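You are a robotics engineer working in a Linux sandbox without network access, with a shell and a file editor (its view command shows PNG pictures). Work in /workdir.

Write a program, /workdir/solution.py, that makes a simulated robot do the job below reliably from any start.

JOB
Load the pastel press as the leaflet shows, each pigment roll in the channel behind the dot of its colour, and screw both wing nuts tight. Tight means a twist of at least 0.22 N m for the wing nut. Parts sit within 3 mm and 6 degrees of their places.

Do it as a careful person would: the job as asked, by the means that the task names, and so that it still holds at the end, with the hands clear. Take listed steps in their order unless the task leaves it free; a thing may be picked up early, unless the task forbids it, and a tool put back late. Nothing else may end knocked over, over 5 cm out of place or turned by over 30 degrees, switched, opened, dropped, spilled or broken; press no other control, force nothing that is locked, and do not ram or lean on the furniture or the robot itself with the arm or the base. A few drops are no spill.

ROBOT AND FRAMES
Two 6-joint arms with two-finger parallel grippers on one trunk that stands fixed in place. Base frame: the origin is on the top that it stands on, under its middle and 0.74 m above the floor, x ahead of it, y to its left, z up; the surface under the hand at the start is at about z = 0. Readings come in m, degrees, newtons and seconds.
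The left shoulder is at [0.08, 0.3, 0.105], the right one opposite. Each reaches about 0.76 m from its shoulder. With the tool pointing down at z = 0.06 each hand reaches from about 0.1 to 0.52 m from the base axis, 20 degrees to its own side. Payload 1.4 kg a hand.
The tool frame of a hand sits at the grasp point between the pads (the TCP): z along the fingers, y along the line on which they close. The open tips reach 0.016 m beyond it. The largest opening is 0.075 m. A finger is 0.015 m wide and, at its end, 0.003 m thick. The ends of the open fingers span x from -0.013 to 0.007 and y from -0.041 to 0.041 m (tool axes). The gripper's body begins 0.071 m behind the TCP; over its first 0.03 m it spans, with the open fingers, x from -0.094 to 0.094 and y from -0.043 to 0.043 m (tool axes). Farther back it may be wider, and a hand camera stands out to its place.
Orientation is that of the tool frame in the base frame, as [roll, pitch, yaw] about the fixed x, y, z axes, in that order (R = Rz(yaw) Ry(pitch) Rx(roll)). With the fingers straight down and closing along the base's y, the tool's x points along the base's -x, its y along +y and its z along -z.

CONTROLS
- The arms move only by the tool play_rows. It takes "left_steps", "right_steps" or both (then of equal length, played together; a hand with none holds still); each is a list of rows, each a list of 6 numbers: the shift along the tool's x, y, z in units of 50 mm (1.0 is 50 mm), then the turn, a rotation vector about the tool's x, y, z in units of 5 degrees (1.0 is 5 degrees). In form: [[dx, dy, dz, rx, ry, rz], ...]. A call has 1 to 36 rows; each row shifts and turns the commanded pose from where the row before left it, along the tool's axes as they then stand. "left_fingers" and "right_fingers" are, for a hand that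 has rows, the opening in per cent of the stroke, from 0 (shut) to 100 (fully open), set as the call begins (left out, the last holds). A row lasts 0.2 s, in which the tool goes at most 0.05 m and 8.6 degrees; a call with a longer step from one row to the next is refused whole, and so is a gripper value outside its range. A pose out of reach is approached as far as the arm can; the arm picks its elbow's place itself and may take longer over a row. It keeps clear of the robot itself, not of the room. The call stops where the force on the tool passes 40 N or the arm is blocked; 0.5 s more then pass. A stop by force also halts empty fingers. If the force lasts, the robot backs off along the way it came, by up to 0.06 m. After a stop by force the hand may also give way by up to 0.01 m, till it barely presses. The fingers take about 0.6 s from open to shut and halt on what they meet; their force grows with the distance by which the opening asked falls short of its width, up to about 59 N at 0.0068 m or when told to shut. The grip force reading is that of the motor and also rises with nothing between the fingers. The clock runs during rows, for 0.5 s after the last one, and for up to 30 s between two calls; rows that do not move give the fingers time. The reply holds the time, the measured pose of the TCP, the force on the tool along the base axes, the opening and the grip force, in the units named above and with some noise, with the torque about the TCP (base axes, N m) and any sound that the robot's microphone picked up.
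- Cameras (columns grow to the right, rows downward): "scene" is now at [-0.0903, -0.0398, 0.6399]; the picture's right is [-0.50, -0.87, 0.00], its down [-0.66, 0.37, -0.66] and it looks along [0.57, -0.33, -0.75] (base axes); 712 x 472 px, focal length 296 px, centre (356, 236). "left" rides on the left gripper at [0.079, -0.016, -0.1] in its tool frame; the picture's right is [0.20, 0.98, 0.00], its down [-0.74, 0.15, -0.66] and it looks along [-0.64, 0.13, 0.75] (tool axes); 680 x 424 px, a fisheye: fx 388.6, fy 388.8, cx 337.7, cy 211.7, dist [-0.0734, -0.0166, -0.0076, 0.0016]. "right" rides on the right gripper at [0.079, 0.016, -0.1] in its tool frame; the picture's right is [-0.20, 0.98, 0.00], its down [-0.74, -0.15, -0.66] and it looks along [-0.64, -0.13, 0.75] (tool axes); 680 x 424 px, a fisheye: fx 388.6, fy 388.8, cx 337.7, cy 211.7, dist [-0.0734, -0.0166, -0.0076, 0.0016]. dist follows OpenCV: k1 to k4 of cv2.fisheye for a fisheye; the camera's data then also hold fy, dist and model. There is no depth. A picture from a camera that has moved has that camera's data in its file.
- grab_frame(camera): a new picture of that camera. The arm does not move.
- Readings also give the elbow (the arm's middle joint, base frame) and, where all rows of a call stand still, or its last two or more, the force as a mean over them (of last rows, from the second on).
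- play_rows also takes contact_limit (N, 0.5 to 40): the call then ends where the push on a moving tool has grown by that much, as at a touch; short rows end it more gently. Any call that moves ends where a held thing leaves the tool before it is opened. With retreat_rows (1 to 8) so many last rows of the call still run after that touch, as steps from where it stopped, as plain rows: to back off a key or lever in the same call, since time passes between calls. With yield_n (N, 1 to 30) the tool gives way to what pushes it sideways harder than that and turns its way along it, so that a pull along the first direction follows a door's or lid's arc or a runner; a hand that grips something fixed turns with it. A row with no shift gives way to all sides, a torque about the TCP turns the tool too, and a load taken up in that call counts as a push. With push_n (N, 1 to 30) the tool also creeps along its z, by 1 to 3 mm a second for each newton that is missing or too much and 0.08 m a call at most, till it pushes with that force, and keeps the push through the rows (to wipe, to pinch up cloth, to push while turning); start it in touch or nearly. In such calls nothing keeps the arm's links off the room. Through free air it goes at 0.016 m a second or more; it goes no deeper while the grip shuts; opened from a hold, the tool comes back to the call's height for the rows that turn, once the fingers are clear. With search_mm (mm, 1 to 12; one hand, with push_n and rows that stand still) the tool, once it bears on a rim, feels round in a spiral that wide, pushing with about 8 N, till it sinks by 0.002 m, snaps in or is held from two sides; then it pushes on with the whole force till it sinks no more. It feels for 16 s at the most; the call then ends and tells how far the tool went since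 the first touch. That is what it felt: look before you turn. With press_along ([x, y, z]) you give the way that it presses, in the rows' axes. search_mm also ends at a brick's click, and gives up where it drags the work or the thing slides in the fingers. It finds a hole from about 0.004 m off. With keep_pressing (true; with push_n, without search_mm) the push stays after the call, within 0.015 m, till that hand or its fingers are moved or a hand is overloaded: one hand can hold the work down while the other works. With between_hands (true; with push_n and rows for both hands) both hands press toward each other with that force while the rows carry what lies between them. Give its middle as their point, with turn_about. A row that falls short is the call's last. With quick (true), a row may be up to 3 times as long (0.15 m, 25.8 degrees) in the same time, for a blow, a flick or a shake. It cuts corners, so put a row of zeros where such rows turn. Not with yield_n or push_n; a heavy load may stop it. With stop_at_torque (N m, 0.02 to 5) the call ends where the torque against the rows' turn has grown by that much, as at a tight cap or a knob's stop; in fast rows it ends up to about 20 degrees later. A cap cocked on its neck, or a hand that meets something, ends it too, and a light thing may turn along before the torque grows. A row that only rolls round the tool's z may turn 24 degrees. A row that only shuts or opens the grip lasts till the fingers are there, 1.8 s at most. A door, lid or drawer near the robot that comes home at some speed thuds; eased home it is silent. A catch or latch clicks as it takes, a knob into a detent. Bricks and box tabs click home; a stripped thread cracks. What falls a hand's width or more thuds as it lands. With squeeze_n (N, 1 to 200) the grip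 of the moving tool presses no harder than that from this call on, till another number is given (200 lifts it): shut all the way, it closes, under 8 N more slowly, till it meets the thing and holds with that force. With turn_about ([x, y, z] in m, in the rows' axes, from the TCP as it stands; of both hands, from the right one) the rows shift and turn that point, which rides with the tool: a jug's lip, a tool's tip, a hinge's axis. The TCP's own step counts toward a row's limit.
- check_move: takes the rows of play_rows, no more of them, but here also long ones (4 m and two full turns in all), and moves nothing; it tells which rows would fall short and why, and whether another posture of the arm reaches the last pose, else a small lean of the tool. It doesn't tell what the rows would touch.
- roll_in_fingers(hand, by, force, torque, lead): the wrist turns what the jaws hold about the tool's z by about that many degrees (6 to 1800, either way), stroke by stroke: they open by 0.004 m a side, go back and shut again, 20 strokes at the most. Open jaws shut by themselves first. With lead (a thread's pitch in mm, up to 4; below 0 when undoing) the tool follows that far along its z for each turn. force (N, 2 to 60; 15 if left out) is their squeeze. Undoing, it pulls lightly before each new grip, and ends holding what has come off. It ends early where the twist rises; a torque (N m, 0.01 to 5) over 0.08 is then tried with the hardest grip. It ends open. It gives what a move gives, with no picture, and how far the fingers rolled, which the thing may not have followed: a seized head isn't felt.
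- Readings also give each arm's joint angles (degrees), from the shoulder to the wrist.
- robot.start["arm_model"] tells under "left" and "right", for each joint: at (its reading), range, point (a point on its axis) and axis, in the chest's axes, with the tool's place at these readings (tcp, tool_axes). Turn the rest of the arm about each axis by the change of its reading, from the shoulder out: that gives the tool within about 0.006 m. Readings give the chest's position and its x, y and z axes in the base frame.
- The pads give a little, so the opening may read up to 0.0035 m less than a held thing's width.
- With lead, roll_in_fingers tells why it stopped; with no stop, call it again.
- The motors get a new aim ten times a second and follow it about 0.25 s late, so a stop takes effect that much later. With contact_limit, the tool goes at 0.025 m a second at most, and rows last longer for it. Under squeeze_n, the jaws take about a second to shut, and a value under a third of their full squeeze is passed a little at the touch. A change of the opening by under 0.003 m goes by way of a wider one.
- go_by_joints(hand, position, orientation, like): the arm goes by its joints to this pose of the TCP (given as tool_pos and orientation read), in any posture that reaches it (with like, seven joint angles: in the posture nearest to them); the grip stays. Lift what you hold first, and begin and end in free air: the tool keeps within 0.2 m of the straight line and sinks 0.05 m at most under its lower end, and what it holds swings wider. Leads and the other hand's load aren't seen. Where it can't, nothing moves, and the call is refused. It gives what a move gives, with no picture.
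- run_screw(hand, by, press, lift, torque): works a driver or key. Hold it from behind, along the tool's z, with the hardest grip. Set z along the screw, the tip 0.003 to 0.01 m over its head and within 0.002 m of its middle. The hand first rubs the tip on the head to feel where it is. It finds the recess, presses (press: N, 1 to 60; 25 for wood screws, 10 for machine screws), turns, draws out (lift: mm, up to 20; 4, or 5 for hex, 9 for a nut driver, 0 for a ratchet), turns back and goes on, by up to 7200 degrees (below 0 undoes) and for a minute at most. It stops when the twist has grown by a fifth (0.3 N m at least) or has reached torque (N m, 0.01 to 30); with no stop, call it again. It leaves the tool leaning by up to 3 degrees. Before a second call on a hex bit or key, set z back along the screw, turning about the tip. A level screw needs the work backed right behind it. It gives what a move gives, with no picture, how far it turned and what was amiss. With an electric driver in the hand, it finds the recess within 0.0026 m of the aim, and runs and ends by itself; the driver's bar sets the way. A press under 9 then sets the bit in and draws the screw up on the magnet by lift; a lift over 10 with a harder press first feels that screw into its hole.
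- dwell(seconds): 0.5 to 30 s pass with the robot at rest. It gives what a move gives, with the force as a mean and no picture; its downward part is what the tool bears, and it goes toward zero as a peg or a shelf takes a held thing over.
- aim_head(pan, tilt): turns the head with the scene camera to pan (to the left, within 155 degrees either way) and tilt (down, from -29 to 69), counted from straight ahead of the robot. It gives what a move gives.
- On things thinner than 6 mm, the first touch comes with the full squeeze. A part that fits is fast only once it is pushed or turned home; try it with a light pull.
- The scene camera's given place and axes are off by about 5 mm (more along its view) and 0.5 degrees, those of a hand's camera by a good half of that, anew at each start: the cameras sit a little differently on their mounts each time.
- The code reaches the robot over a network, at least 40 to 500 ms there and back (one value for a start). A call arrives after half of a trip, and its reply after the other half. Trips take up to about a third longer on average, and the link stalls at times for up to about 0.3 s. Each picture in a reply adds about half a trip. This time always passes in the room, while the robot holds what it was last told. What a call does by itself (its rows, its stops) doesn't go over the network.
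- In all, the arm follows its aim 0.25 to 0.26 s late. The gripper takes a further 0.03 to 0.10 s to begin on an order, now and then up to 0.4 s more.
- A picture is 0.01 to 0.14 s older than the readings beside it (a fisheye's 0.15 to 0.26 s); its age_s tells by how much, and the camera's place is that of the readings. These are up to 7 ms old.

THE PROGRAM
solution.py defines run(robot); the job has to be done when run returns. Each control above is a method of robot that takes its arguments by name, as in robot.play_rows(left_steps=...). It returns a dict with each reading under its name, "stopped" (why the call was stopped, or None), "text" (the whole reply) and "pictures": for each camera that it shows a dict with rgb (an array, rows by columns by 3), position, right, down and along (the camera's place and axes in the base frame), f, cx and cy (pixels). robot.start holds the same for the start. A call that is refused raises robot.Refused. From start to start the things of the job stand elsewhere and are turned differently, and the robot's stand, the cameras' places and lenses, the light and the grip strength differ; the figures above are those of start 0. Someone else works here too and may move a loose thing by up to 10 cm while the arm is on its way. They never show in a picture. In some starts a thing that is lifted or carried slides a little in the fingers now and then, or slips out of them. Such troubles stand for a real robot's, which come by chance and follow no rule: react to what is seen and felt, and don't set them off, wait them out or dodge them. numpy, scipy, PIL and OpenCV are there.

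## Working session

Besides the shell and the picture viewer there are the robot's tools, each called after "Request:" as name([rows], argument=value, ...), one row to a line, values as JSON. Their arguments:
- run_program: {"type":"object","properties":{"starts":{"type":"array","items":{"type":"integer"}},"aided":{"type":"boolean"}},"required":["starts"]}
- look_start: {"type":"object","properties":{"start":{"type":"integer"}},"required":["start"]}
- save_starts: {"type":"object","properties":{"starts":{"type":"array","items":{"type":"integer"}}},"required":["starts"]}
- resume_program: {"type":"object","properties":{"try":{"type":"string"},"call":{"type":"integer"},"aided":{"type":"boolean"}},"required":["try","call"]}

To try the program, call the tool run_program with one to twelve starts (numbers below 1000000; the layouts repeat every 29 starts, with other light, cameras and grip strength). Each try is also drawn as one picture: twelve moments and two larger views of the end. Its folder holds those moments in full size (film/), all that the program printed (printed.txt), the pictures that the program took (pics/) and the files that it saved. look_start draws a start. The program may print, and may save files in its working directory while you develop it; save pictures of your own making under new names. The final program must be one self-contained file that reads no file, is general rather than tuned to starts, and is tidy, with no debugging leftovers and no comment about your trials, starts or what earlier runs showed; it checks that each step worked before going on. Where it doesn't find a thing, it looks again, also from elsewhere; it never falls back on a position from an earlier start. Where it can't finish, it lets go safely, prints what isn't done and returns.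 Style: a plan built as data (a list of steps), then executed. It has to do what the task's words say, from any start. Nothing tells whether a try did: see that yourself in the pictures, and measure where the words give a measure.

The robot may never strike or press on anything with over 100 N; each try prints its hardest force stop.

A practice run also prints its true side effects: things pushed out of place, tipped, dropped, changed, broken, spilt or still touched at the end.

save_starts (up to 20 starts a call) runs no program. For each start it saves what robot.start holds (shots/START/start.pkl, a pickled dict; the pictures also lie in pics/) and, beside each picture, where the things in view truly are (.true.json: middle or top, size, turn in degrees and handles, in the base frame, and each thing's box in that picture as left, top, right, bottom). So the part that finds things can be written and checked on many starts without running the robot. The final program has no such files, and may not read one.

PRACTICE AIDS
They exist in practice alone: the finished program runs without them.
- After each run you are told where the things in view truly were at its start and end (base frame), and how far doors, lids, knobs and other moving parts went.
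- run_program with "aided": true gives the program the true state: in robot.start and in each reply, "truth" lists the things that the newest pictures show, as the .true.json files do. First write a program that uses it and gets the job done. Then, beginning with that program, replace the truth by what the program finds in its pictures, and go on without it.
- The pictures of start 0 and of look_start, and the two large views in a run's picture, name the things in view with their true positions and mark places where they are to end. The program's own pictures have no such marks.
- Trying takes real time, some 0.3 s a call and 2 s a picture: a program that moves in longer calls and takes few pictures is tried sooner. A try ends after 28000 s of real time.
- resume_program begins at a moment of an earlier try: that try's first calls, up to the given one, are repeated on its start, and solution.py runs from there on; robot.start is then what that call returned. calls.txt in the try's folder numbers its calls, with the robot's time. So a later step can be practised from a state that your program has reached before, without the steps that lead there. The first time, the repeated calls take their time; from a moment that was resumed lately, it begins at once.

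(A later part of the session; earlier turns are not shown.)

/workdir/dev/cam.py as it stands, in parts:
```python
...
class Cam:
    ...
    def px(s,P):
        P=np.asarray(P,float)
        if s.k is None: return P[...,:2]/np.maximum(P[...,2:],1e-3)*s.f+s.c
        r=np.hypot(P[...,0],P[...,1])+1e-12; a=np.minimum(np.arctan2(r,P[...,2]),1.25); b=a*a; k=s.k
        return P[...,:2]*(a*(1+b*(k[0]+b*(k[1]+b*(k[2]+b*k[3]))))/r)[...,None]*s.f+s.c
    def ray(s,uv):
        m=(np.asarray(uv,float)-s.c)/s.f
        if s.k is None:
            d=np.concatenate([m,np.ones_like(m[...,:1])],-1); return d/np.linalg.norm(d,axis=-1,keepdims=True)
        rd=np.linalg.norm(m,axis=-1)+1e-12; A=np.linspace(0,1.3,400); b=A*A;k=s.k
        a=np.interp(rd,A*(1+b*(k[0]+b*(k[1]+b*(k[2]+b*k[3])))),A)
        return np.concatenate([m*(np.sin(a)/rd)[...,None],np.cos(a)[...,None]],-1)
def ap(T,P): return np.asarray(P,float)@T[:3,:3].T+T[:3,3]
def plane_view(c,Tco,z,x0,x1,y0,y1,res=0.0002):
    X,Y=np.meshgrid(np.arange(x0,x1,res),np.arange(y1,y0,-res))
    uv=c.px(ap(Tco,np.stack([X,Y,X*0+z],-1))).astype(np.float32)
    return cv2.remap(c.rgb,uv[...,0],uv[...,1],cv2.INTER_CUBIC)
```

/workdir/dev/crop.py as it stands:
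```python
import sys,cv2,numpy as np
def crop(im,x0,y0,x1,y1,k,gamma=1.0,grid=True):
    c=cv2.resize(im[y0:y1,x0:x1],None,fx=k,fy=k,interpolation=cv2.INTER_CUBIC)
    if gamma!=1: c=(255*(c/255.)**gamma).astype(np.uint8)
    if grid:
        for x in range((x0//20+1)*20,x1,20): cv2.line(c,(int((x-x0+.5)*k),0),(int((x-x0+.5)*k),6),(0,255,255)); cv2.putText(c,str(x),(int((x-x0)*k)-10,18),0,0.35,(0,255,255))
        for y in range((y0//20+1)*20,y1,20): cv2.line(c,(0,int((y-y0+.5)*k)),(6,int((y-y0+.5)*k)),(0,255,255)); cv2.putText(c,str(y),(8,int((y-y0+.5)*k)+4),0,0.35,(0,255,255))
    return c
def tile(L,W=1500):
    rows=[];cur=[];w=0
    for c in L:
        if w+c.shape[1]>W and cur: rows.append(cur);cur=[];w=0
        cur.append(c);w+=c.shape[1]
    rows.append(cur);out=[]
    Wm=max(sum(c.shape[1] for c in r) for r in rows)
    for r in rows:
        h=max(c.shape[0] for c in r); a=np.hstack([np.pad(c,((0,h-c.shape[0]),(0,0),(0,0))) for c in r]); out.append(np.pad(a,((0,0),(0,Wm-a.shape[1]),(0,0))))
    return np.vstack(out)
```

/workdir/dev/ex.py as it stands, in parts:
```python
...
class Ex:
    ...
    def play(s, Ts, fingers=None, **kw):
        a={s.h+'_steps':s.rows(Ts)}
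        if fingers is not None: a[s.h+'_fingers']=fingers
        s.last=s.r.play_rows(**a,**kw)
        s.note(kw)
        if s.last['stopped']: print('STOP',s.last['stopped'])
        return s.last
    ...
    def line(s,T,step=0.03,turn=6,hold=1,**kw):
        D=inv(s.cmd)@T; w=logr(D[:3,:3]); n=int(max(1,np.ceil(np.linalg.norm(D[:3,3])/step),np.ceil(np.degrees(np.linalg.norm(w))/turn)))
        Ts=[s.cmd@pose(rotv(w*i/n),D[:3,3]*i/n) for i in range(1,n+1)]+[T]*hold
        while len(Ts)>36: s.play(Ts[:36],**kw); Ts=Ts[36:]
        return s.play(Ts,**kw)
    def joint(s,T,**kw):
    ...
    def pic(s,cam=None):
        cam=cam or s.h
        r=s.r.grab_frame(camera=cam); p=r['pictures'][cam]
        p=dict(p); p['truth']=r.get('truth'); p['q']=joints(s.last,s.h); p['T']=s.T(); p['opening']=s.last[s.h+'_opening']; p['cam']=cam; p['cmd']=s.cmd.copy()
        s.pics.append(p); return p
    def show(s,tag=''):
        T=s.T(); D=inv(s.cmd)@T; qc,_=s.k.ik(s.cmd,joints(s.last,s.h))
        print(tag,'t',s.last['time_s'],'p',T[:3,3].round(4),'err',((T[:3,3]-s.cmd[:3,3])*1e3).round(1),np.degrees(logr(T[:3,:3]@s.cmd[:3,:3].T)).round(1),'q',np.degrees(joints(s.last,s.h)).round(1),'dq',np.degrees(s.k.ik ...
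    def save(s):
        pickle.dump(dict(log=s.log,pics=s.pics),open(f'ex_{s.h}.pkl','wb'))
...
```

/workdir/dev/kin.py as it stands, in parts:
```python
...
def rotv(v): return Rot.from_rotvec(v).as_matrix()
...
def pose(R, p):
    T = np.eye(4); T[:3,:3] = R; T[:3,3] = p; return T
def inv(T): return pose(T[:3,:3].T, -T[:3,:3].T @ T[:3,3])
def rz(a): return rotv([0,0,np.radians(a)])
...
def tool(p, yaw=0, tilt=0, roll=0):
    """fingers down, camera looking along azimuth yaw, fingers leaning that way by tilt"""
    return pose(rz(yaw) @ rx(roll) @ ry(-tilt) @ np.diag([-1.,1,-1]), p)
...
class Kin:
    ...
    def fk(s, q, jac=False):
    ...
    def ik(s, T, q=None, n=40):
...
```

View /workdir/v/a.png

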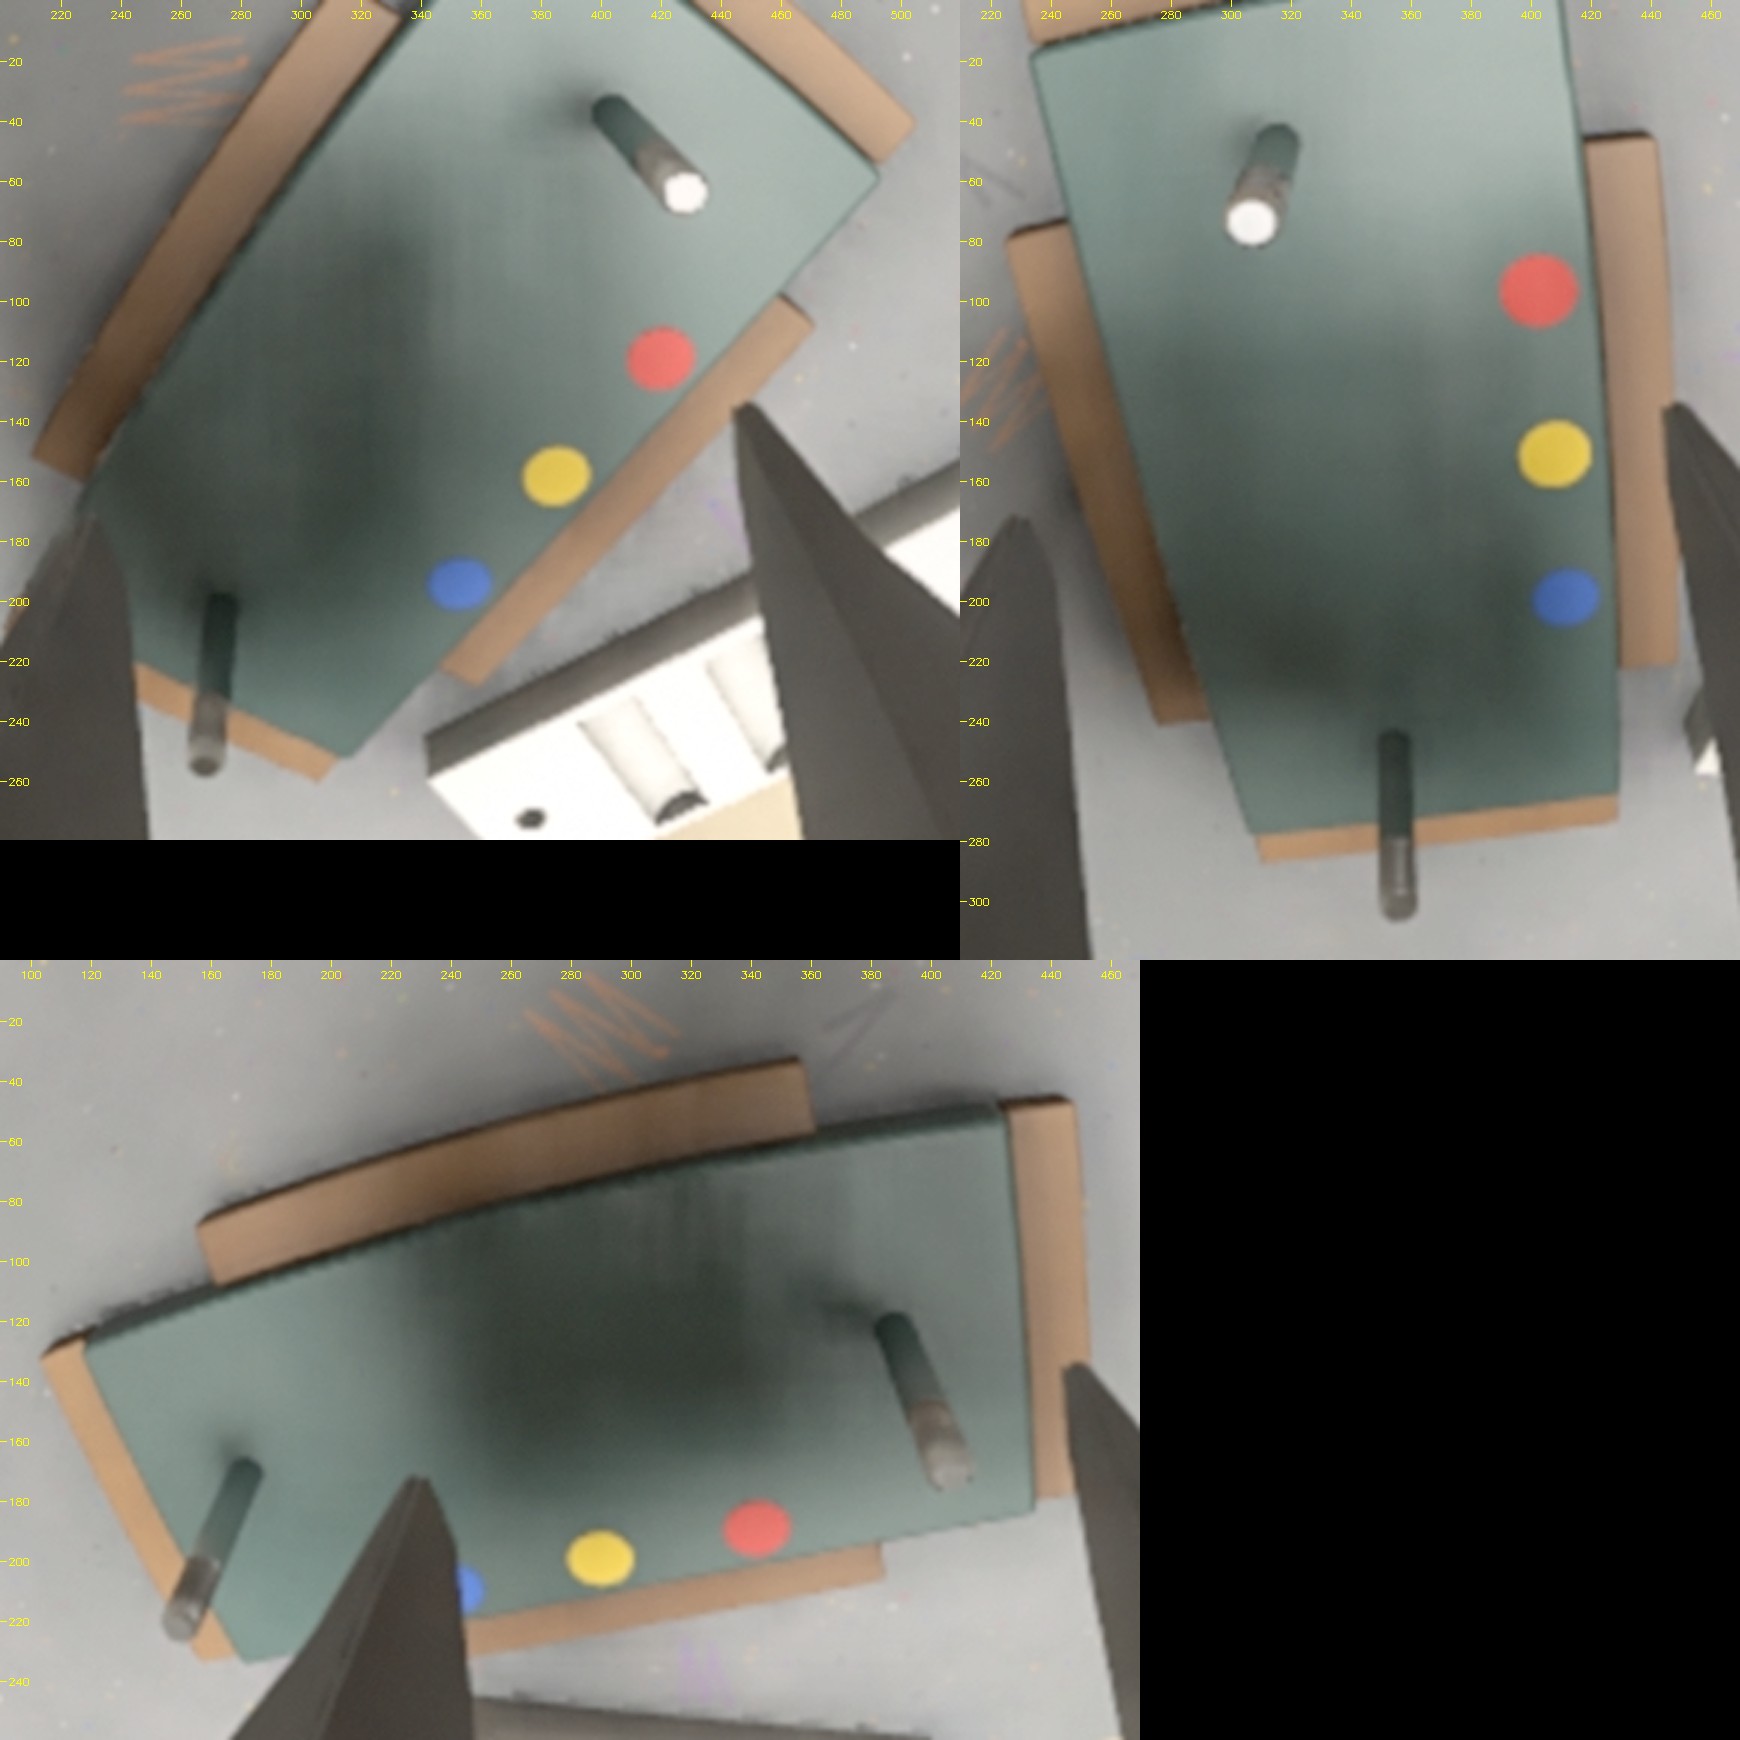

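```bash
cd /workdir; cat > dev/ba.py <<'E'
import sys; sys.path.insert(0,'dev')
from cam import *
from scipy.optimize import least_squares
np.set_printoptions(suppress=True,linewidth=200,precision=2)
D=pickle.load(open('runs/005_start7/ex_right.pkl','rb'))
obs={0:((200,0,0,0),dict(cPM=(879,178),cMM=(350,757),red=(661,359),yel=(557,476),blu=(460,584),sP=(685,192),sM=(205,766),lMP=(814,326),lMM=(475,686),lPM=(32,455),ePM=(915,125),eMM=(319,782))),
1:((210,0,960,0),dict(cPP=(1033,58),cMP=(1252,835),cMM=(1619,793),red=(1539,291),yel=(1555,454),blu=(1566,598),sP=(1252,222),sM=(1399,908),lMP=(1656,140),lMM=(1678,664),lPP=(1006,240),lPM=(1158,726),eMP=(1260,863),eMM=(1618,820))),
2:((90,0,0,960),dict(cPP=(1005,1119),cMP=(88,1350),cPM=(1034,1511),cMM=(246,1663),red=(757,1528),yel=(600,1558),sP=(952,1470),sM=(179,1626),lPP=(802,1064),lPM=(196,1227),lMP=(885,1577),ePP=(1074,1103),eMP=(41,1357),eMM=(202,1660)))}
names=['dx','dy','sx','sy','lx','ly','ex','ey','zc','zt','ey0']
x0=dict(dx=32,dy=-38,sx=66,sy=6,lx=60,ly=58,ex=107,ey=45,zc=21,zt=24,ey0=0)
def pts(g):
    P={}
    S=dict(P=1,M=-1)
    for a in 'PM':
        for b in 'PM':
            P['c'+a+b]=(95*S[a],46*S[b],g['zt']); P['l'+a+b]=(g['lx']*S[b],g['ly']*S[a],g['zc']); P['e'+a+b]=(g['ex']*S[a],g['ey']*S[b]+g['ey0'],g['zc'])
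        P['s'+a]=(g['sx']*S[a],g['sy'],74)
    P['red']=(g['dx'],g['dy'],g['zt']);P['yel']=(0,g['dy'],g['zt']);P['blu']=(-g['dx'],g['dy'],g['zt'])
    return P
B=pose(rz(135),[0.4546,-0.2523,0])
cams={i:Cam(D['pics'][i]) for i in obs}
def res(x):
    g=dict(zip(names,x)); P=pts(g); r=[]
    for n,(i,(o,ob)) in enumerate(obs.items()):
        d=x[len(names)+6*n:][:6]; T=inv(cams[i].T@pose(rotv(np.radians(d[3:])),d[:3]/1e3))@B
        for k,uv in ob.items():
            u=(np.array(uv)-o[2:])/3-0.5+o[:2]
            r+=list(cams[i].px(ap(T,np.array(P[k])/1e3))-u)
    return np.array(r)
s=least_squares(res,np.r_[[x0[n] for n in names],np.zeros(18)],loss='soft_l1',f_scale=.5)
print(dict(zip(names,s.x.round(2)))); print(s.x[len(names):].reshape(-1,6)); print(s.fun.std(),np.abs(s.fun).max())
g=dict(zip(names,s.x))
from crop import *
L=[]
for n,i in enumerate(obs):
    d=s.x[len(names)+6*n:][:6]; T=inv(cams[i].T@pose(rotv(np.radians(d[3:])),d[:3]/1e3))@B
    if i==2: L.append(plane_view(cams[i],T,0.021,-0.13,0.4,-0.16,0.16,0.0004)[...,::-1])
cv2.imwrite('v/a.png',tile(L))
E
python3 dev/ba.py
```

```text
{'dx': np.float64(34.51), 'dy': np.float64(-35.73), 'sx': np.float64(69.08), 'sy': np.float64(6.18), 'lx': np.float64(60.53), 'ly': np.float64(61.05), 'ex': np.float64(110.71), 'ey': np.float64(46.42), 'zc': np.float64(17.95), 'zt': np.float64(23.14), 'ey0': np.float64(-0.04)}
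[[-11.3    7.94   2.53   2.6    3.66   0.22]
 [ -5.91  12.03   2.13   3.93   1.18  -1.89]
 [-10.41   0.17   3.11   0.49   4.13   0.96]]
0.4279296085740187 1.6396378131141915
```

```bash
cd /workdir; cat > dev/edge.py <<'E'
from cam import *
def feats(rgb):
    I=rgb.astype(np.float32); s=I.sum(2)+30
    return np.dstack([np.log(s), 4*(I[...,0]-I[...,1])/s, 3*((I[...,0]+I[...,1])/2-I[...,2])/s])
def sample(F,uv):
    sh=uv.shape[:-1]; m=uv.reshape(sh[0],-1,2).astype(np.float32)
    return cv2.remap(F,m,None,cv2.INTER_CUBIC,borderMode=cv2.BORDER_REPLICATE).reshape(*sh,-1)
def seg(a,b,step=4.,trim=1.5):
    a,b=np.array(a,float),np.array(b,float); L=np.linalg.norm(b-a); d=(b-a)/L
    t=np.linspace(trim,L-trim,max(2,int(L/step)))
    return a+t[:,None]*d, np.tile(d,(len(t),1))
def circ(c,r,n=16):
    a=np.arange(n)*2*np.pi/n; u=np.stack([np.cos(a),np.sin(a),0*a],1)
    return np.array(c)+r*u, np.stack([-u[:,1],u[:,0],0*a],1)
def search(c,uv,nrm,L,sig,want=None):
    """offset of best edge along nrm"""
    if not hasattr(c,'F'): c.F=feats(c.rgb)
    s=np.arange(-L-1,L+1.01,0.5); tan=np.stack([-nrm[:,1],nrm[:,0]],1)
    G=uv[:,None,None]+s[None,:,None,None]*nrm[:,None,None]+np.array([-1.,0,1])[None,None,:,None]*tan[:,None,None]
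    prof=sample(c.F,G).mean(2); g=(prof[:,4:]-prof[:,:-4])/2; s=s[2:-2]
    m=np.linalg.norm(g,axis=2)
    pk=(m[:,1:-1]>m[:,:-2])&(m[:,1:-1]>=m[:,2:])
    sc=np.sqrt(m[:,1:-1])*pk*np.exp(-s[1:-1]**2/(2*sig*sig)); k=sc.argmax(1)+1; i=np.arange(len(k))
    a,b,d=m[i,k-1],m[i,k],m[i,k+1]
    off=s[k]+0.25*np.clip((a-d)/np.minimum(a-2*b+d,-1e-9),-1,1)
    return off, b*(sc.max(1)>0)
FMASK=None
def finger_mask(c,hand='right'):
    m=np.zeros((c.h,c.w),np.uint8)
    for poly in ([(222,168),(238,168),(246,200),(265,374),(330,376),(345,396),(478,392),(440,130),(456,130),(618,305),(560,424),(95,424),(115,320),(175,238)],):
        p=np.array(poly,float)
        if hand=='left': p[:,0]=2*337.7-p[:,0]
        cv2.fillPoly(m,[p.astype(np.int32)],1)
    m=cv2.dilate(m,np.ones((19,19),np.uint8))
    Y,X=np.mgrid[:c.h,:c.w]; m[np.hypot(X-338,Y-212)>350]=1
    return m
def box_hit(eye,P,lo,hi):
    d=P-eye; d=np.where(np.abs(d)<1e-9,1e-9,d); t0=(np.array(lo)-eye)/d; t1=(np.array(hi)-eye)/d
    a=np.minimum(t0,t1).max(1); b=np.maximum(t0,t1).min(1)
    return (a<b)&(a<1-1.0/np.linalg.norm(d,axis=1))&(b>0)
def corr(c,T,P,D,L,sig,mask):
    Pc=ap(T,P/1e3); uv=c.px(Pc); t=c.px(ap(T,(P+0.2*D)/1e3))-uv; t/=np.linalg.norm(t,axis=1)[:,None]+1e-12; n=np.stack([t[:,1],-t[:,0]],1)
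    ok=(Pc[:,2]>0.02)&(uv[:,0]>3)&(uv[:,0]<c.w-4)&(uv[:,1]>3)&(uv[:,1]<c.h-4)
    ii=np.clip(uv.round().astype(int),0,[c.w-1,c.h-1]); ok&=mask[ii[:,1],ii[:,0]]==0
    off,st=search(c,uv,n,L,sig)
    return uv+off[:,None]*n,n,ok&(st>0.025),st
def twist(d): return pose(rotv(d[3:]),d[:3])
def fit(c,T,model,mask,sched=((12,6),(8,4),(5,2.5),(3,1.5),(2,1),(2,1))):
    for L,sig in sched:
        eye=inv(T)[:3,3]*1e3; P,D,ok0=model(eye)[:3]
        q,n,ok,st=corr(c,T,P,D,L,sig,mask); ok&=ok0
        P,q,n,st=P[ok]/1e3,q[ok],n[ok],st[ok]
        for _ in range(4):
            r=((c.px(ap(T,P))-q)*n).sum(1)
            Jm=np.stack([(((c.px(ap(T@twist(1e-5*e),P))-q)*n).sum(1)-r)/1e-5 for e in np.eye(6)],1)
            w=np.minimum(st/0.1,1)/(1+(r/(0.45*sig))**2)
            H=Jm.T@(Jm*w[:,None])+np.diag([1e4]*3+[100]*3)
            T=T@twist(-np.linalg.solve(H,Jm.T@(w*r)))
    return T,dict(P=P,q=q,n=n,r=r,ok=ok,H=H)
def draw(c,T,model,k=3,info=None,box=None):
    eye=inv(T)[:3,3]*1e3; P,D,ok=model(eye)[:3]; uv=c.px(ap(T,P[ok]/1e3))
    im=cv2.resize((255*(c.rgb[...,::-1]/255.)**.7).astype(np.uint8),None,fx=k,fy=k,interpolation=cv2.INTER_CUBIC)
    for u in uv: cv2.circle(im,tuple(((u+.5)*k).astype(int)),1,(255,0,255),-1)
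    lo=np.clip(uv.min(0)-15,0,[c.w,c.h]).astype(int)*k; hi=np.clip(uv.max(0)+15,0,[c.w,c.h]).astype(int)*k
    return im[lo[1]:hi[1],lo[0]:hi[0]]
G0=dict(dx=34.5,dy=-41.8,dr=6.5,sx=69.,sy=0,sr=4.,lx=60.5,ly=61.,ex=110.7,ey=46.2,zc=18.,zt=23.2,zs=73.3,tr=3.3)
def bed_model(eye,g=G0,vis=None):
    S=[];V=[];N=[]
    def add(pd,v=True,n=''): S.append(pd);V.append(np.broadcast_to(v,len(pd[0])));N.extend([n]*len(pd[0]))
    def rect(x0,x1,y0,y1,z,ns,sides,name,sil=False):
        E=dict(a=((x0,y0),(x1,y0),eye[1]>y0),b=((x1,y0),(x1,y1),eye[0]<x1),c=((x1,y1),(x0,y1),eye[1]<y1),d=((x0,y1),(x0,y0),eye[0]>x0))
        for k in sides:
            a,b,back=E[k]; a=np.array([*a,z]);b=np.array([*b,z]); n=ns[k in 'bd']; t=np.linspace(0,1,n+2)[1:-1]
            add((a+t[:,None]*(b-a),np.tile((b-a)/np.linalg.norm(b-a),(n,1))),back or not sil,name+k)
    rect(-95,95,-52,40,g['zt'],(40,20),'abcd','bed',True)
    for x in (-1,0,1): add(circ((x*g['dx'],g['dy'],g['zt']),g['dr'],20),True,'dot')
    rect(-g['lx'],g['lx'],-6-g['ly'],-53,g['zc'],(25,3),'abd','cl')
    rect(-g['lx'],g['lx'],41,-6+g['ly'],g['zc'],(25,3),'cbd','cl')
    rect(96,g['ex'],-6-g['ey'],-6+g['ey'],g['zc'],(3,20),'abc','ce')
    rect(-g['ex'],-96,-6-g['ey'],-6+g['ey'],g['zc'],(3,20),'adc','ce')
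    n0=len(S)
    for x in (-1,1):
        c0=np.array([x*g['sx'],g['sy'],0]); u=np.array([*(eye-c0)[:2],0]); dist=np.linalg.norm(u); u/=dist; v=np.array([-u[1],u[0],0]); k=min(g['sr']/dist,.99)
        for sg in (-1,1):
            z=np.linspace(27,71,14); add((c0+g['sr']*(k*u+sg*np.sqrt(1-k*k)*v)+z[:,None]*[0,0,1],np.tile([0,0,sg],(14,1))),dist>20,'stud')
        a=np.radians(np.linspace(-50,50,5))[:,None]
        add((c0+[0,0,g['zt']]+g['sr']*(u*np.cos(a)+v*np.sin(a)),-u*np.sin(a)+v*np.cos(a)),dist>20,'foot')
        add((c0+[0,0,74]-g['tr']*(u*np.cos(a)+v*np.sin(a)),u*np.sin(a)-v*np.cos(a)),True,'top')
    P=np.vstack([s[0] for s in S]);D=np.vstack([s[1] for s in S]);V=np.concatenate(V); N=np.array(N)
    V=V&~box_hit(eye,P,(-95,-52,10),(95,40,g['zt']-.1))
    st=np.isin(N,['stud','foot','top'])
    for x in (-1,1): V=V&(st|~box_hit(eye,P,(x*69-5,-5,20),(x*69+5,5,76)))
    return P,D,V,N
def blobs(c):
    I=c.rgb.astype(np.float32); s=I.sum(2)+20; r,g,b=[I[...,i]/s for i in range(3)]
    out={}
    for k,m in dict(red=(r>0.55)&(g<0.22),yel=(b<0.16)&(g>0.34)&(r>0.42),blu=(b>0.46)).items():
        n,lab,st,ce=cv2.connectedComponentsWithStats(m.astype(np.uint8)); out[k]=[(ce[i],st[i,4]) for i in range(1,n) if st[i,4]>25]
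    return out
def init_bed(c,T):
    B=blobs(c); best=(0,T); dots=dict(red=(.0345,-.0418,.023),yel=(0,-.0418,.023),blu=(-.0345,-.0418,.023))
    for k in dots:
        for u,a in B[k]:
            p=ap(T,dots[k]); p/=np.linalg.norm(p); w=np.cross(p,c.ray(u))
            if np.linalg.norm(w)>0.2: continue
            T2=pose(rotv(w),[0,0,0])@T
            sc=sum(max([np.exp(-np.sum((c.px(ap(T2,dots[j]))-v)**2)/200) for v,_ in B[j]]+[0]) for j in dots)
            if sc>best[0]: best=(sc,T2)
    return best[1]
E
cat > solution.py <<'E'
import sys; sys.path.insert(0,'/workdir/dev')
from ex import *
import time
np.set_printoptions(suppress=True,linewidth=200)
def run(robot):
    t0=time.time()
    bed=[t for t in robot.start['truth'] if t['name']=='press work board'][0]
    h='right' if abs(bed['yaw'])<160 else 'left'
    e=Ex(robot,h); c=np.array(bed['centre'][:2]); ax=np.degrees(np.arctan2(*(c-e.k.pt[0,:2])[::-1]))
    rng=np.random.default_rng(1)
    e.line(e.cmd@pose(np.eye(3),[0,0,-0.01]))
    n=0
    while n<24:
        yaw=ax+rng.uniform(-70,70); tilt=rng.uniform(-5,30); roll=rng.uniform(-12,12)
        p=np.r_[c+rng.uniform(-.02,.02,2)-rng.uniform(0.02,0.08)*np.array([np.cos(np.radians(yaw)),np.sin(np.radians(yaw))]),rng.uniform(0.115,0.15)]
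        T=tool(p,yaw,tilt,roll); q,err=e.k.ik(T)
        if err>1e-4 or q[3]>1.48: continue
        e.joint(T); e.show(); e.pic(); n+=1
    # hysteresis, joint by joint
    q0,_=e.k.ik(T)
    for d in (0.3,0.6,0.9,1.2,1.5,1.2,0.9,0.6,0.3,0,-.3,-.6,-.9,-1.2,-1.5,-.9,-.3,0.3,0.9,1.5):
        e.play([e.k.fk(q0+np.radians(d))]); e.show(f'h {d}'); e.pic()
    e.save()
    print('real',t0,time.time()-t0)
E
```

```text
(no output)
```

Request:
run_program(starts=[1,25,7], aided=true)

```text
start 1: the program ran to its end; ended at 110 s after 89 calls; force stops 0; side effects: none; picture: runs/006_start1/film.png
truly, at the start (base frame, m): lower mould middle [0.728, -0.396, 0.019], turned 89.0 degrees; steel-backed upper mould middle [0.6, -0.523, 0.02], turned 175.0 degrees; blue pigment roll middle [0.242, -0.098, 0.026], turned 135.0 degrees; yellow pigment roll middle [0.203, -0.059, 0.026], turned 135.0 degrees; red pigment roll middle [0.281, -0.136, 0.026], turned 135.0 degrees; wing nut middle [0.351, -0.045, 0.023], turned 135.0 degrees; wing nut middle [0.291, 0.016, 0.023], turned 135.0 degrees; press bed middle [0.455, -0.252, 0.042], turned 135.0 degrees; press work board middle [0.45, -0.257, 0.011], turned 135.0 degrees; leaflet middle [0.282, -0.529, 0.133], turned 140.0 degrees
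truly, at the end (base frame, m): lower mould middle [0.728, -0.396, 0.019], turned 89.0 degrees; steel-backed upper mould middle [0.6, -0.523, 0.02], turned 175.0 degrees; blue pigment roll middle [0.242, -0.098, 0.026], turned 135.0 degrees; yellow pigment roll middle [0.203, -0.059, 0.026], turned 135.0 degrees; red pigment roll middle [0.281, -0.136, 0.026], turned 135.0 degrees; wing nut middle [0.351, -0.045, 0.023], turned 135.0 degrees; wing nut middle [0.291, 0.016, 0.023], turned 135.0 degrees; press bed middle [0.455, -0.252, 0.042], turned 135.0 degrees; press work board middle [0.45, -0.257, 0.011], turned 135.0 degrees; leaflet middle [0.282, -0.529, 0.133], turned 140.0 degrees
1 -7.5] [-0.2  1.8 -0.1] q [ -2.5   3.1 104.3  53.8  76.  -19.4] dq [0.11 0.63 0.72 0.38 0.31 0.17] F [-1.1, -0.7, -1.7] [-0.01, -0.01, -0.05] g 0.075 0.1
h 0 t 93.7 p [ 0.3876 -0.29    0.1165] err [-4.  -0.5 -7.3] [-0.4  1.8 -0. ] q [ -2.8   2.9 103.9  53.5  75.9 -19.9] dq [ 0.16  0.77  0.49  0.49  0.57 -0.02] F [-0.5, 0.6, -1.0] [0.0, 0.06, -0.01] g 0.075 0.0
h -0.3 t 95.3 p [ 0.3884 -0.2908  0.1191] err [-5.7 -0.1 -8.3] [-0.4  2.  -0.4] q [ -3.1   2.5 103.9  53.3  75.7 -19.9] dq [0.23 0.48 0.97 0.37 0.71 0.46] F [0.6, 1.0, -0.5] [-0.02, 0.05, -0.01] g 0.075 0.2
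h -0.6 t 96.8 p [ 0.3906 -0.2917  0.122 ] err [-6.   0.3 -9. ] [-0.2  2.2 -0.3] q [ -3.4   2.3 103.5  53.2  75.2 -20.2] dq [0.17 0.66 0.89 0.57 0.45 0.31] F [-0.8, 0.6, -1.6] [-0.02, 0.0, -0.04] g 0.075 0.1
h -0.9 t 98.4 p [ 0.3934 -0.2931  0.1263] err [-5.6  0.1 -8.4] [-0.3  2.  -0.1] q [ -3.6   1.8 103.3  52.7  75.  -20.6] dq [0.18 0.58 0.83 0.57 0.49 0.15] F [-1.4, 0.6, -2.1] [0.0, 0.02, -0.03] g 0.075 0.0
h -1.2 t 100.1 p [ 0.396  -0.2949  0.129 ] err [-5.4 -0.4 -9.5] [-0.3  2.  -0.1] q [ -4.    1.6 103.2  52.2  74.6 -21.1] dq [ 0.09  0.6   1.03  0.36  0.45 -0.03] F [-0.9, 0.2, -1.3] [-0.04, 0.0, 0.0] g 0.075 0.1
h -1.5 t 101.6 p [ 0.3988 -0.2958  0.1336] err [-4.9  0.  -8.7] [-0.1  2.1 -0.4] q [ -4.4   1.4 102.5  52.2  74.2 -21.1] dq [0.09 0.75 0.67 0.63 0.39 0.32] F [-0.2, 0.0, -1.3] [0.0, 0.04, -0.04] g 0.075 0.0
h -0.9 t 103.3 p [ 0.3987 -0.2942  0.1333] err [-0.3 -1.  -1.4] [-0.   0.2 -0. ] q [ -4.    1.4 102.6  52.2  74.4 -20.9] dq [-0.16  0.16  0.1   0.   -0.03 -0.15] F [1.2, -0.7, 2.2] [0.0, 0.0, -0.01] g 0.075 0.0
h -0.3 t 104.9 p [ 0.3965 -0.2907  0.1317] err [2.4 0.  4.3] [ 0.2 -1.1  0.4] q [ -3.4   1.5 102.7  52.6  74.6 -20.7] dq [-0.13 -0.4  -0.32 -0.27 -0.43 -0.45] F [0.8, -0.3, 0.6] [0.04, 0.03, 0.03] g 0.075 0.0
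h 0.3 t 106.5 p [ 0.3933 -0.2888  0.1263] err [ 4.3 -0.5  6. ] [ 0.2 -1.8  0.4] q [ -2.9   1.8 103.3  52.8  75.2 -20.1] dq [-0.22 -0.62 -0.37 -0.67 -0.45 -0.49] F [1.8, -0.4, 1.3] [0.07, 0.0, 0.0] g 0.075 0.2
h 0.9 t 108.1 p [ 0.3878 -0.2865  0.1192] err [ 4.1 -0.5  5.8] [ 0.2 -1.5  0.2] q [ -2.3   2.6 103.7  53.6  75.8 -19.4] dq [-0.22 -0.48 -0.56 -0.38 -0.38 -0.37] F [-0.1, -0.5, 0.7] [0.02, -0.09, 0.04] g 0.075 0.1
h 1.5 t 109.7 p [ 0.3827 -0.2845  0.1125] err [ 4.5 -0.8  5.8] [ 0.3 -1.6  0.2] q [ -1.7   3.2 104.2  54.3  76.4 -18.9] dq [-0.31 -0.46 -0.61 -0.37 -0.48 -0.43] F [-0.2, 0.2, 0.2] [0.01, -0.05, 0.01] g 0.075 0.0
real 1797961556.4777937 154.31764817237854

start 25: the program ran to its end; ended at 73 s after 89 calls; force stops 0; side effects: none; picture: runs/006_start25/film.png
truly, at the start (base frame, m): lower mould middle [0.753, 0.208, 0.019], turned -179.0 degrees; steel-backed upper mould middle [0.708, 0.008, 0.02], turned 35.0 degrees; blue pigment roll middle [0.19, 0.052, 0.026], turned 180.0 degrees; yellow pigment roll middle [0.135, 0.052, 0.026], turned 180.0 degrees; red pigment roll middle [0.245, 0.052, 0.026], turned 180.0 degrees; wing nut middle [0.23, 0.167, 0.023], turned -180.0 degrees; wing nut middle [0.144, 0.184, 0.023], turned 148.0 degrees; leaflet middle [0.554, -0.202, 0.133], turned 176.0 degrees; press bed middle [0.45, 0.093, 0.042], turned -180.0 degrees; press work board middle [0.45, 0.087, 0.011], turned -180.0 degrees
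truly, at the end (base frame, m): lower mould middle [0.753, 0.208, 0.019], turned -179.0 degrees; steel-backed upper mould middle [0.708, 0.008, 0.02], turned 35.0 degrees; blue pigment roll middle [0.19, 0.052, 0.026], turned 180.0 degrees; yellow pigment roll middle [0.135, 0.052, 0.026], turned 180.0 degrees; red pigment roll middle [0.245, 0.052, 0.026], turned 180.0 degrees; wing nut middle [0.23, 0.167, 0.023], turned -180.0 degrees; wing nut middle [0.144, 0.184, 0.023], turned 148.0 degrees; press bed middle [0.45, 0.093, 0.042], turned -180.0 degrees; press work board middle [0.45, 0.087, 0.011], turned -180.0 degrees; leaflet middle [0.554, -0.202, 0.133], turned 176.0 degrees

h 0.3 t 62.6 p [0.4084 0.1224 0.1368] err [-2.1 -0.2 -4.7] [0.7 0.6 0.1] q [ 31.7  30.5  63.   79.  102.8   6.3] dq [0.3  0.4  0.54 0.06 0.35 0.4 ] F [0.7, -0.7, 0.0] [0.01, 0.02, 0.03] g 0.0749 0.0
h 0 t 63.5 p [0.4097 0.123  0.1371] err [-3.2  0.1 -7.5] [1.3 1.  0.4] q [ 31.5  30.5  62.8  78.9 102.8   6.3] dq [0.43 0.74 0.71 0.26 0.68 0.73] F [-0.6, 0.1, -1.5] [0.01, -0.04, 0.04] g 0.0749 0.1
h -0.3 t 64.4 p [0.4129 0.1233 0.1405] err [-2.3  0.2 -7.2] [1.2 1.3 0.1] q [ 31.1  30.5  61.9  78.9 102.2   5.6] dq [0.3  1.11 0.05 0.67 0.45 0.37] F [-0.3, 0.6, -1.7] [0.05, -0.01, -0.01] g 0.0749 0.1
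h -0.6 t 65.3 p [0.4157 0.1234 0.1448] err [-1.8 -0.  -6.1] [0.9 0.9 0. ] q [ 30.8  29.8  62.   78.2 102.    5.2] dq [0.29 0.68 0.4  0.21 0.41 0.23] F [-1.3, 1.1, -1.2] [0.01, -0.02, -0.01] g 0.0749 0.0
h -0.9 t 66.2 p [0.4183 0.1241 0.1475] err [-1.5  0.3 -6.6] [1.3 1.  0.3] q [ 30.5  29.8  61.4  78.2 102.    5.1] dq [0.33 0.99 0.07 0.53 0.75 0.46] F [-0.6, 0.1, -0.6] [0.02, -0.03, 0.02] g 0.0749 0.1
h -1.2 t 67.1 p [0.4202 0.1243 0.1494] err [-1.9  0.2 -7.9] [1.3 1.1 0.1] q [ 30.2  29.5  61.4  77.7 101.5   4.7] dq [0.34 0.92 0.46 0.29 0.64 0.35] F [2.7, -1.4, 0.1] [0.02, 0.0, -0.02] g 0.0749 0.0
h -1.5 t 68.1 p [0.4222 0.1244 0.1518] err [-2.2 -0.1 -8.8] [1.3 1.2 0.3] q [ 30.   29.2  61.2  77.4 101.4   4.7] dq [0.39 1.01 0.51 0.31 0.69 0.59] F [-1.5, 0.6, -2.1] [0.0, -0.05, 0.03] g 0.0749 0.0
h -0.9 t 69.0 p [0.4214 0.1236 0.152 ] err [ 1.6 -0.2 -2.1] [ 0.2 -0.1 -0.1] q [ 30.2  29.1  61.3  77.4 101.4   4.6] dq [-0.01  0.3   0.05 -0.33  0.17 -0.11] F [2.4, -1.1, 1.0] [0.0, -0.01, -0.03] g 0.0749 0.1
h -0.3 t 69.9 p [0.4174 0.123  0.1498] err [ 2.2 -0.1  2.1] [-0.6 -0.5 -0.2] q [ 30.6  29.1  61.8  77.8 101.5   4.8] dq [-0.24 -0.24 -0.15 -0.43 -0.35 -0.43] F [1.1, -1.1, 1.7] [0.0, 0.01, -0.03] g 0.0749 0.0
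h 0.3 t 70.8 p [0.412  0.1225 0.146 ] err [ 1.5 -0.1  4.5] [-0.9 -1.  -0.2] q [ 31.3  29.1  62.8  78.2 102.2   5.6] dq [-0.19 -1.01  0.44 -0.86 -0.32 -0.35] F [1.9, -0.7, 1.9] [0.03, 0.04, -0.04] g 0.0749 0.1
h 0.9 t 71.7 p [0.4073 0.1214 0.142 ] err [ 1.6 -0.9  6.5] [-1.1 -1.1 -0.4] q [ 31.9  29.6  63.1  79.  102.6   6. ] dq [-0.13 -0.96 -0.13 -0.47 -0.4  -0.45] F [-1.8, 1.0, 0.7] [-0.02, 0.0, -0.01] g 0.0749 0.1
h 1.5 t 72.6 p [0.4028 0.1212 0.1358] err [ 1.9 -0.8  6. ] [-1.1 -1.1 -0.2] q [ 32.5  30.1  63.8  79.4 103.3   6.8] dq [-0.17 -1.02  0.01 -0.63 -0.39 -0.33] F [-1.3, 1.4, -0.2] [-0.07, -0.02, -0.03] g 0.0749 0.1
real 1797961554.2101014 137.60860753059387

start 7: the program ran to its end; ended at 126 s after 89 calls; force stops 0; side effects: none; picture: runs/006_start7/film.png
truly, at the start (base frame, m): lower mould middle [0.554, -0.181, 0.019], turned -67.0 degrees; steel-backed upper mould middle [0.66, -0.54, 0.02], turned 180.0 degrees; blue pigment roll middle [0.242, -0.098, 0.026], turned 135.0 degrees; yellow pigment roll middle [0.203, -0.059, 0.026], turned 135.0 degrees; red pigment roll middle [0.281, -0.136, 0.026], turned 135.0 degrees; wing nut middle [0.351, -0.045, 0.023], turned 135.0 degrees; wing nut middle [0.291, 0.016, 0.023], turned 135.0 degrees; press bed middle [0.455, -0.252, 0.042], turned 135.0 degrees; press work board middle [0.45, -0.257, 0.011], turned 135.0 degrees; leaflet middle [0.282, -0.518, 0.133], turned 131.0 degrees
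truly, at the end (base frame, m): lower mould middle [0.554, -0.181, 0.019], turned -67.0 degrees; steel-backed upper mould middle [0.66, -0.54, 0.02], turned 180.0 degrees; blue pigment roll middle [0.242, -0.098, 0.026], turned 135.0 degrees; yellow pigment roll middle [0.203, -0.059, 0.026], turned 135.0 degrees; red pigment roll middle [0.281, -0.136, 0.026], turned 135.0 degrees; wing nut middle [0.351, -0.045, 0.023], turned 135.0 degrees; wing nut middle [0.291, 0.016, 0.023], turned 135.0 degrees; press bed middle [0.455, -0.252, 0.042], turned 135.0 degrees; press work board middle [0.45, -0.257, 0.011], turned 135.0 degrees; leaflet middle [0.282, -0.518, 0.133], turned 131.0 degrees
1.9 -0.3] q [ -2.3   3.3 104.1  53.9  76.  -19.1] dq [0.33 0.84 0.41 0.51 0.39 0.57] F [0.4, 0.0, -1.4] [-0.03, 0.04, -0.02] g 0.0749 0.1
h 0 t 105.6 p [ 0.3871 -0.2885  0.1165] err [-4.5  1.  -7.3] [-0.1  1.9 -0.2] q [ -2.7   2.9 103.9  53.6  75.7 -19.6] dq [0.26 0.72 0.56 0.5  0.33 0.36] F [0.9, 0.8, -0.1] [0.01, 0.06, 0.0] g 0.0749 0.0
h -0.3 t 107.6 p [ 0.3902 -0.2905  0.1196] err [-3.9  0.2 -7.8] [-0.1  2.  -0.3] q [ -3.1   2.7 103.5  53.3  75.5 -19.8] dq [0.14 0.88 0.46 0.5  0.37 0.38] F [0.9, 0.7, -0.4] [-0.01, 0.08, -0.04] g 0.0749 0.0
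h -0.6 t 109.5 p [ 0.3926 -0.2914  0.1232] err [-4.   0.6 -7.8] [-0.2  1.9 -0.1] q [ -3.3   2.4 103.2  53.   75.3 -20.4] dq [0.26 0.8  0.53 0.47 0.47 0.2 ] F [-0.3, -0.3, -1.2] [0.03, -0.03, -0.04] g 0.0749 0.1
h -0.9 t 111.5 p [ 0.394  -0.2928  0.1245] err [ -5.    0.4 -10.2] [-0.2  2.4 -0.4] q [ -3.6   2.3 103.1  52.8  74.9 -20.4] dq [0.23 0.98 0.77 0.5  0.55 0.44] F [1.1, 0.7, -0.8] [0.0, 0.0, -0.02] g 0.0749 0.1
h -1.2 t 113.5 p [ 0.3973 -0.2939  0.1298] err [-4.1  0.6 -8.7] [-0.2  2.  -0.1] q [ -3.9   1.9 102.7  52.5  74.6 -20.9] dq [0.26 0.87 0.58 0.5  0.47 0.23] F [1.6, -0.6, 0.0] [-0.01, 0.02, -0.01] g 0.0749 0.0
h -1.5 t 115.4 p [ 0.3999 -0.2946  0.1342] err [-3.8  1.2 -8.1] [-0.1  1.7 -0.3] q [ -4.1   1.2 102.6  51.8  74.3 -21. ] dq [0.33 0.58 0.81 0.18 0.45 0.46] F [0.1, 0.4, -1.2] [0.02, 0.03, -0.01] g 0.0749 0.1
h -0.9 t 117.5 p [ 0.3998 -0.2932  0.1341] err [ 0.8  0.  -0.6] [ 0.  -0.2  0. ] q [ -3.9   1.3 102.7  51.8  74.3 -20.9] dq [-0.01  0.02  0.17 -0.37 -0.04  0.  ] F [0.9, 0.1, 0.0] [-0.03, -0.03, 0.0] g 0.0749 0.0
h -0.3 t 119.5 p [ 0.3973 -0.2915  0.1329] err [ 3.2 -0.8  5.5] [ 0.3 -1.4 -0.1] q [ -3.6   1.3 102.7  52.3  74.7 -20.3] dq [-0.28 -0.55 -0.35 -0.48 -0.39 -0.06] F [-1.4, -0.8, 0.0] [-0.01, -0.08, 0.06] g 0.0749 0.0
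h 0.3 t 121.5 p [ 0.3934 -0.2896  0.1268] err [ 4.4 -1.3  6.5] [ 0.2 -2.   0.4] q [ -3.1   1.7 103.3  52.7  75.1 -20.2] dq [-0.4  -0.76 -0.3  -0.76 -0.58 -0.62] F [0.7, -0.3, 1.0] [0.03, -0.01, 0.02] g 0.0749 0.0
h 0.9 t 123.5 p [ 0.389  -0.2865  0.1196] err [ 5.3 -0.5  6.2] [ 0.4 -1.9  0.2] q [ -2.4   2.5 103.8  53.2  75.7 -19.3] dq [-0.32 -0.55 -0.5  -0.74 -0.61 -0.31] F [0.2, -0.4, 1.3] [0.01, -0.03, 0.05] g 0.0749 0.0
h 1.5 t 125.5 p [ 0.3819 -0.2843  0.1122] err [ 3.7 -0.5  5.5] [ 0.1 -1.5  0.1] q [ -1.6   3.  104.5  54.1  76.6 -18.6] dq [-0.14 -0.64 -0.37 -0.47 -0.17 -0.15] F [-1.7, 0.5, -0.7] [0.02, -0.06, -0.03] g 0.0749 0.0
real 1797961557.5758214 164.60677480697632
```

```bash
cd /workdir; tail -qn1 runs/00[678]*/printed.txt
```

```text
real 1797961556.4777937 154.31764817237854
real 1797961554.2101014 137.60860753059387
real 1797961557.5758214 164.60677480697632
```

```bash
cd /workdir; cat > dev/cal1.py <<'E'
import sys; sys.path.insert(0,'dev')
from edge import *
from crop import tile
np.set_printoptions(suppress=True,linewidth=200,precision=2)
out={}
g=dict(G0)
for name,h,B in (('006_start1','right',pose(rz(135),[0.4503,-0.2566,0])),('006_start7','right',pose(rz(135),[0.4503,-0.2566,0])),('006_start25','left',pose(rz(180),[0.45,0.087,0]))):
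    D=pickle.load(open(f'runs/{name}/ex_{h}.pkl','rb')); L=[];R=[]
    for p in D['pics']:
        c=Cam(p); m=finger_mask(c,h); T=init_bed(c,inv(c.T)@B)
        T,info=fit(c,T,bed_model,m,((20,10),(12,6),(8,4),(5,2.5),(3,1.5),(2,1),(2,1)))
        E=inv(c.T)@B@inv(T); R.append((c,T,m,B,(np.abs(info['r'])<.7).mean()))
        if len(L)<6: L.append(draw(c,T,bed_model,2))
    print(name,np.array([r[4] for r in R]))
    out[name]=R
    if '25' in name: cv2.imwrite('v/a.png',tile(L,1700))
for it in range(3):
  keys=list(g); H=np.eye(len(keys))*1e-2; b=np.zeros(len(keys))
  for name,R in out.items():
    for i,(c,T,m,B,qual) in enumerate(R[:24]):
        T,info=fit(c,T,lambda e:bed_model(e,g),m,((2,1),)); R[i]=(c,T,m,B,qual)
        if qual<.6: continue
        eye=inv(T)[:3,3]*1e3; ok=info['ok'];q=info['q'];n=info['n']
        f=lambda T,g:((c.px(ap(T,bed_model(eye,g)[0][ok]/1e3))-q)*n).sum(1)
        r=f(T,g); w=1/(1+(r/.5)**2)
        A=np.stack([(f(T@twist(1e-5*e),g)-r)/1e-5 for e in np.eye(6)],1); C=np.stack([(f(T,{**g,k:g[k]+.01})-r)/.01 for k in keys],1)
        X=np.c_[C,r]; X=X-A@np.linalg.solve(A.T@(A*w[:,None]),A.T@(X*w[:,None]))
        H+=X[:,:-1].T@(X[:,:-1]*w[:,None]); b+=X[:,:-1].T@(w*X[:,-1])
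  d=-np.linalg.solve(H,b); g={k:float(round(g[k]+x,2)) for k,x in zip(keys,d)}; print(g)
res={}
for name,R in out.items():
    res[name]=[]
    for c,T,m,B,qual in R:
        T,info=fit(c,T,lambda e:bed_model(e,g),m,((2,1),(2,1)))
        res[name].append(dict(Tc=c.T,Ttrue=B@inv(T),Tt=c.p['T'],q=c.p['q'],cmd=c.p['cmd'],qual=(np.abs(info['r'])<.7).mean()))
pickle.dump(res,open('dev/cal1.pkl','wb'))
E
time python3 dev/cal1.py
```

```text
006_start1 [0.78 0.77 0.82 0.83 0.87 0.81 0.79 0.76 0.75 0.85 0.63 0.84 0.84 0.88 0.69 0.65 0.88 0.74 0.85 0.91 0.91 0.81 0.75 0.81 0.72 0.8  0.82 0.72 0.7  0.71 0.76 0.74 0.7  0.79 0.8  0.81 0.8  0.78 0.79
 0.8  0.81 0.8  0.75 0.77]
006_start7 [0.78 0.69 0.78 0.76 0.89 0.76 0.77 0.73 0.76 0.79 0.72 0.77 0.78 0.84 0.73 0.72 0.87 0.69 0.87 0.87 0.86 0.77 0.72 0.77 0.75 0.73 0.73 0.73 0.76 0.71 0.72 0.72 0.73 0.71 0.76 0.77 0.75 0.79 0.77
 0.76 0.8  0.78 0.72 0.71]
006_start25 [0.89 0.77 0.77 0.81 0.82 0.84 0.88 0.86 0.84 0.84 0.89 0.83 0.88 0.82 0.87 0.81 0.89 0.8  0.77 0.88 0.86 0.83 0.84 0.82 0.86 0.83 0.84 0.84 0.83 0.84 0.84 0.85 0.84 0.83 0.84 0.83 0.86 0.84 0.84
 0.86 0.84 0.85 0.85 0.83]
{'dx': 34.4, 'dy': -41.66, 'dr': 6.97, 'sx': 68.82, 'sy': -0.03, 'sr': 3.89, 'lx': 60.53, 'ly': 61.11, 'ex': 110.6, 'ey': 46.41, 'zc': 18.16, 'zt': 23.31, 'zs': 73.3, 'tr': 3.24}
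{'dx': 34.42, 'dy': -41.65, 'dr': 7.22, 'sx': 68.85, 'sy': -0.07, 'sr': 3.85, 'lx': 60.61, 'ly': 61.22, 'ex': 110.68, 'ey': 46.52, 'zc': 18.12, 'zt': 23.38, 'zs': 73.3, 'tr': 3.15}
{'dx': 34.46, 'dy': -41.67, 'dr': 7.33, 'sx': 68.91, 'sy': -0.1, 'sr': 3.84, 'lx': 60.67, 'ly': 61.28, 'ex': 110.76, 'ey': 46.58, 'zc': 18.08, 'zt': 23.44, 'zs': 73.3, 'tr': 3.12}
real	0m20.382s
user	0m19.567s
sys	0m1.030s
```

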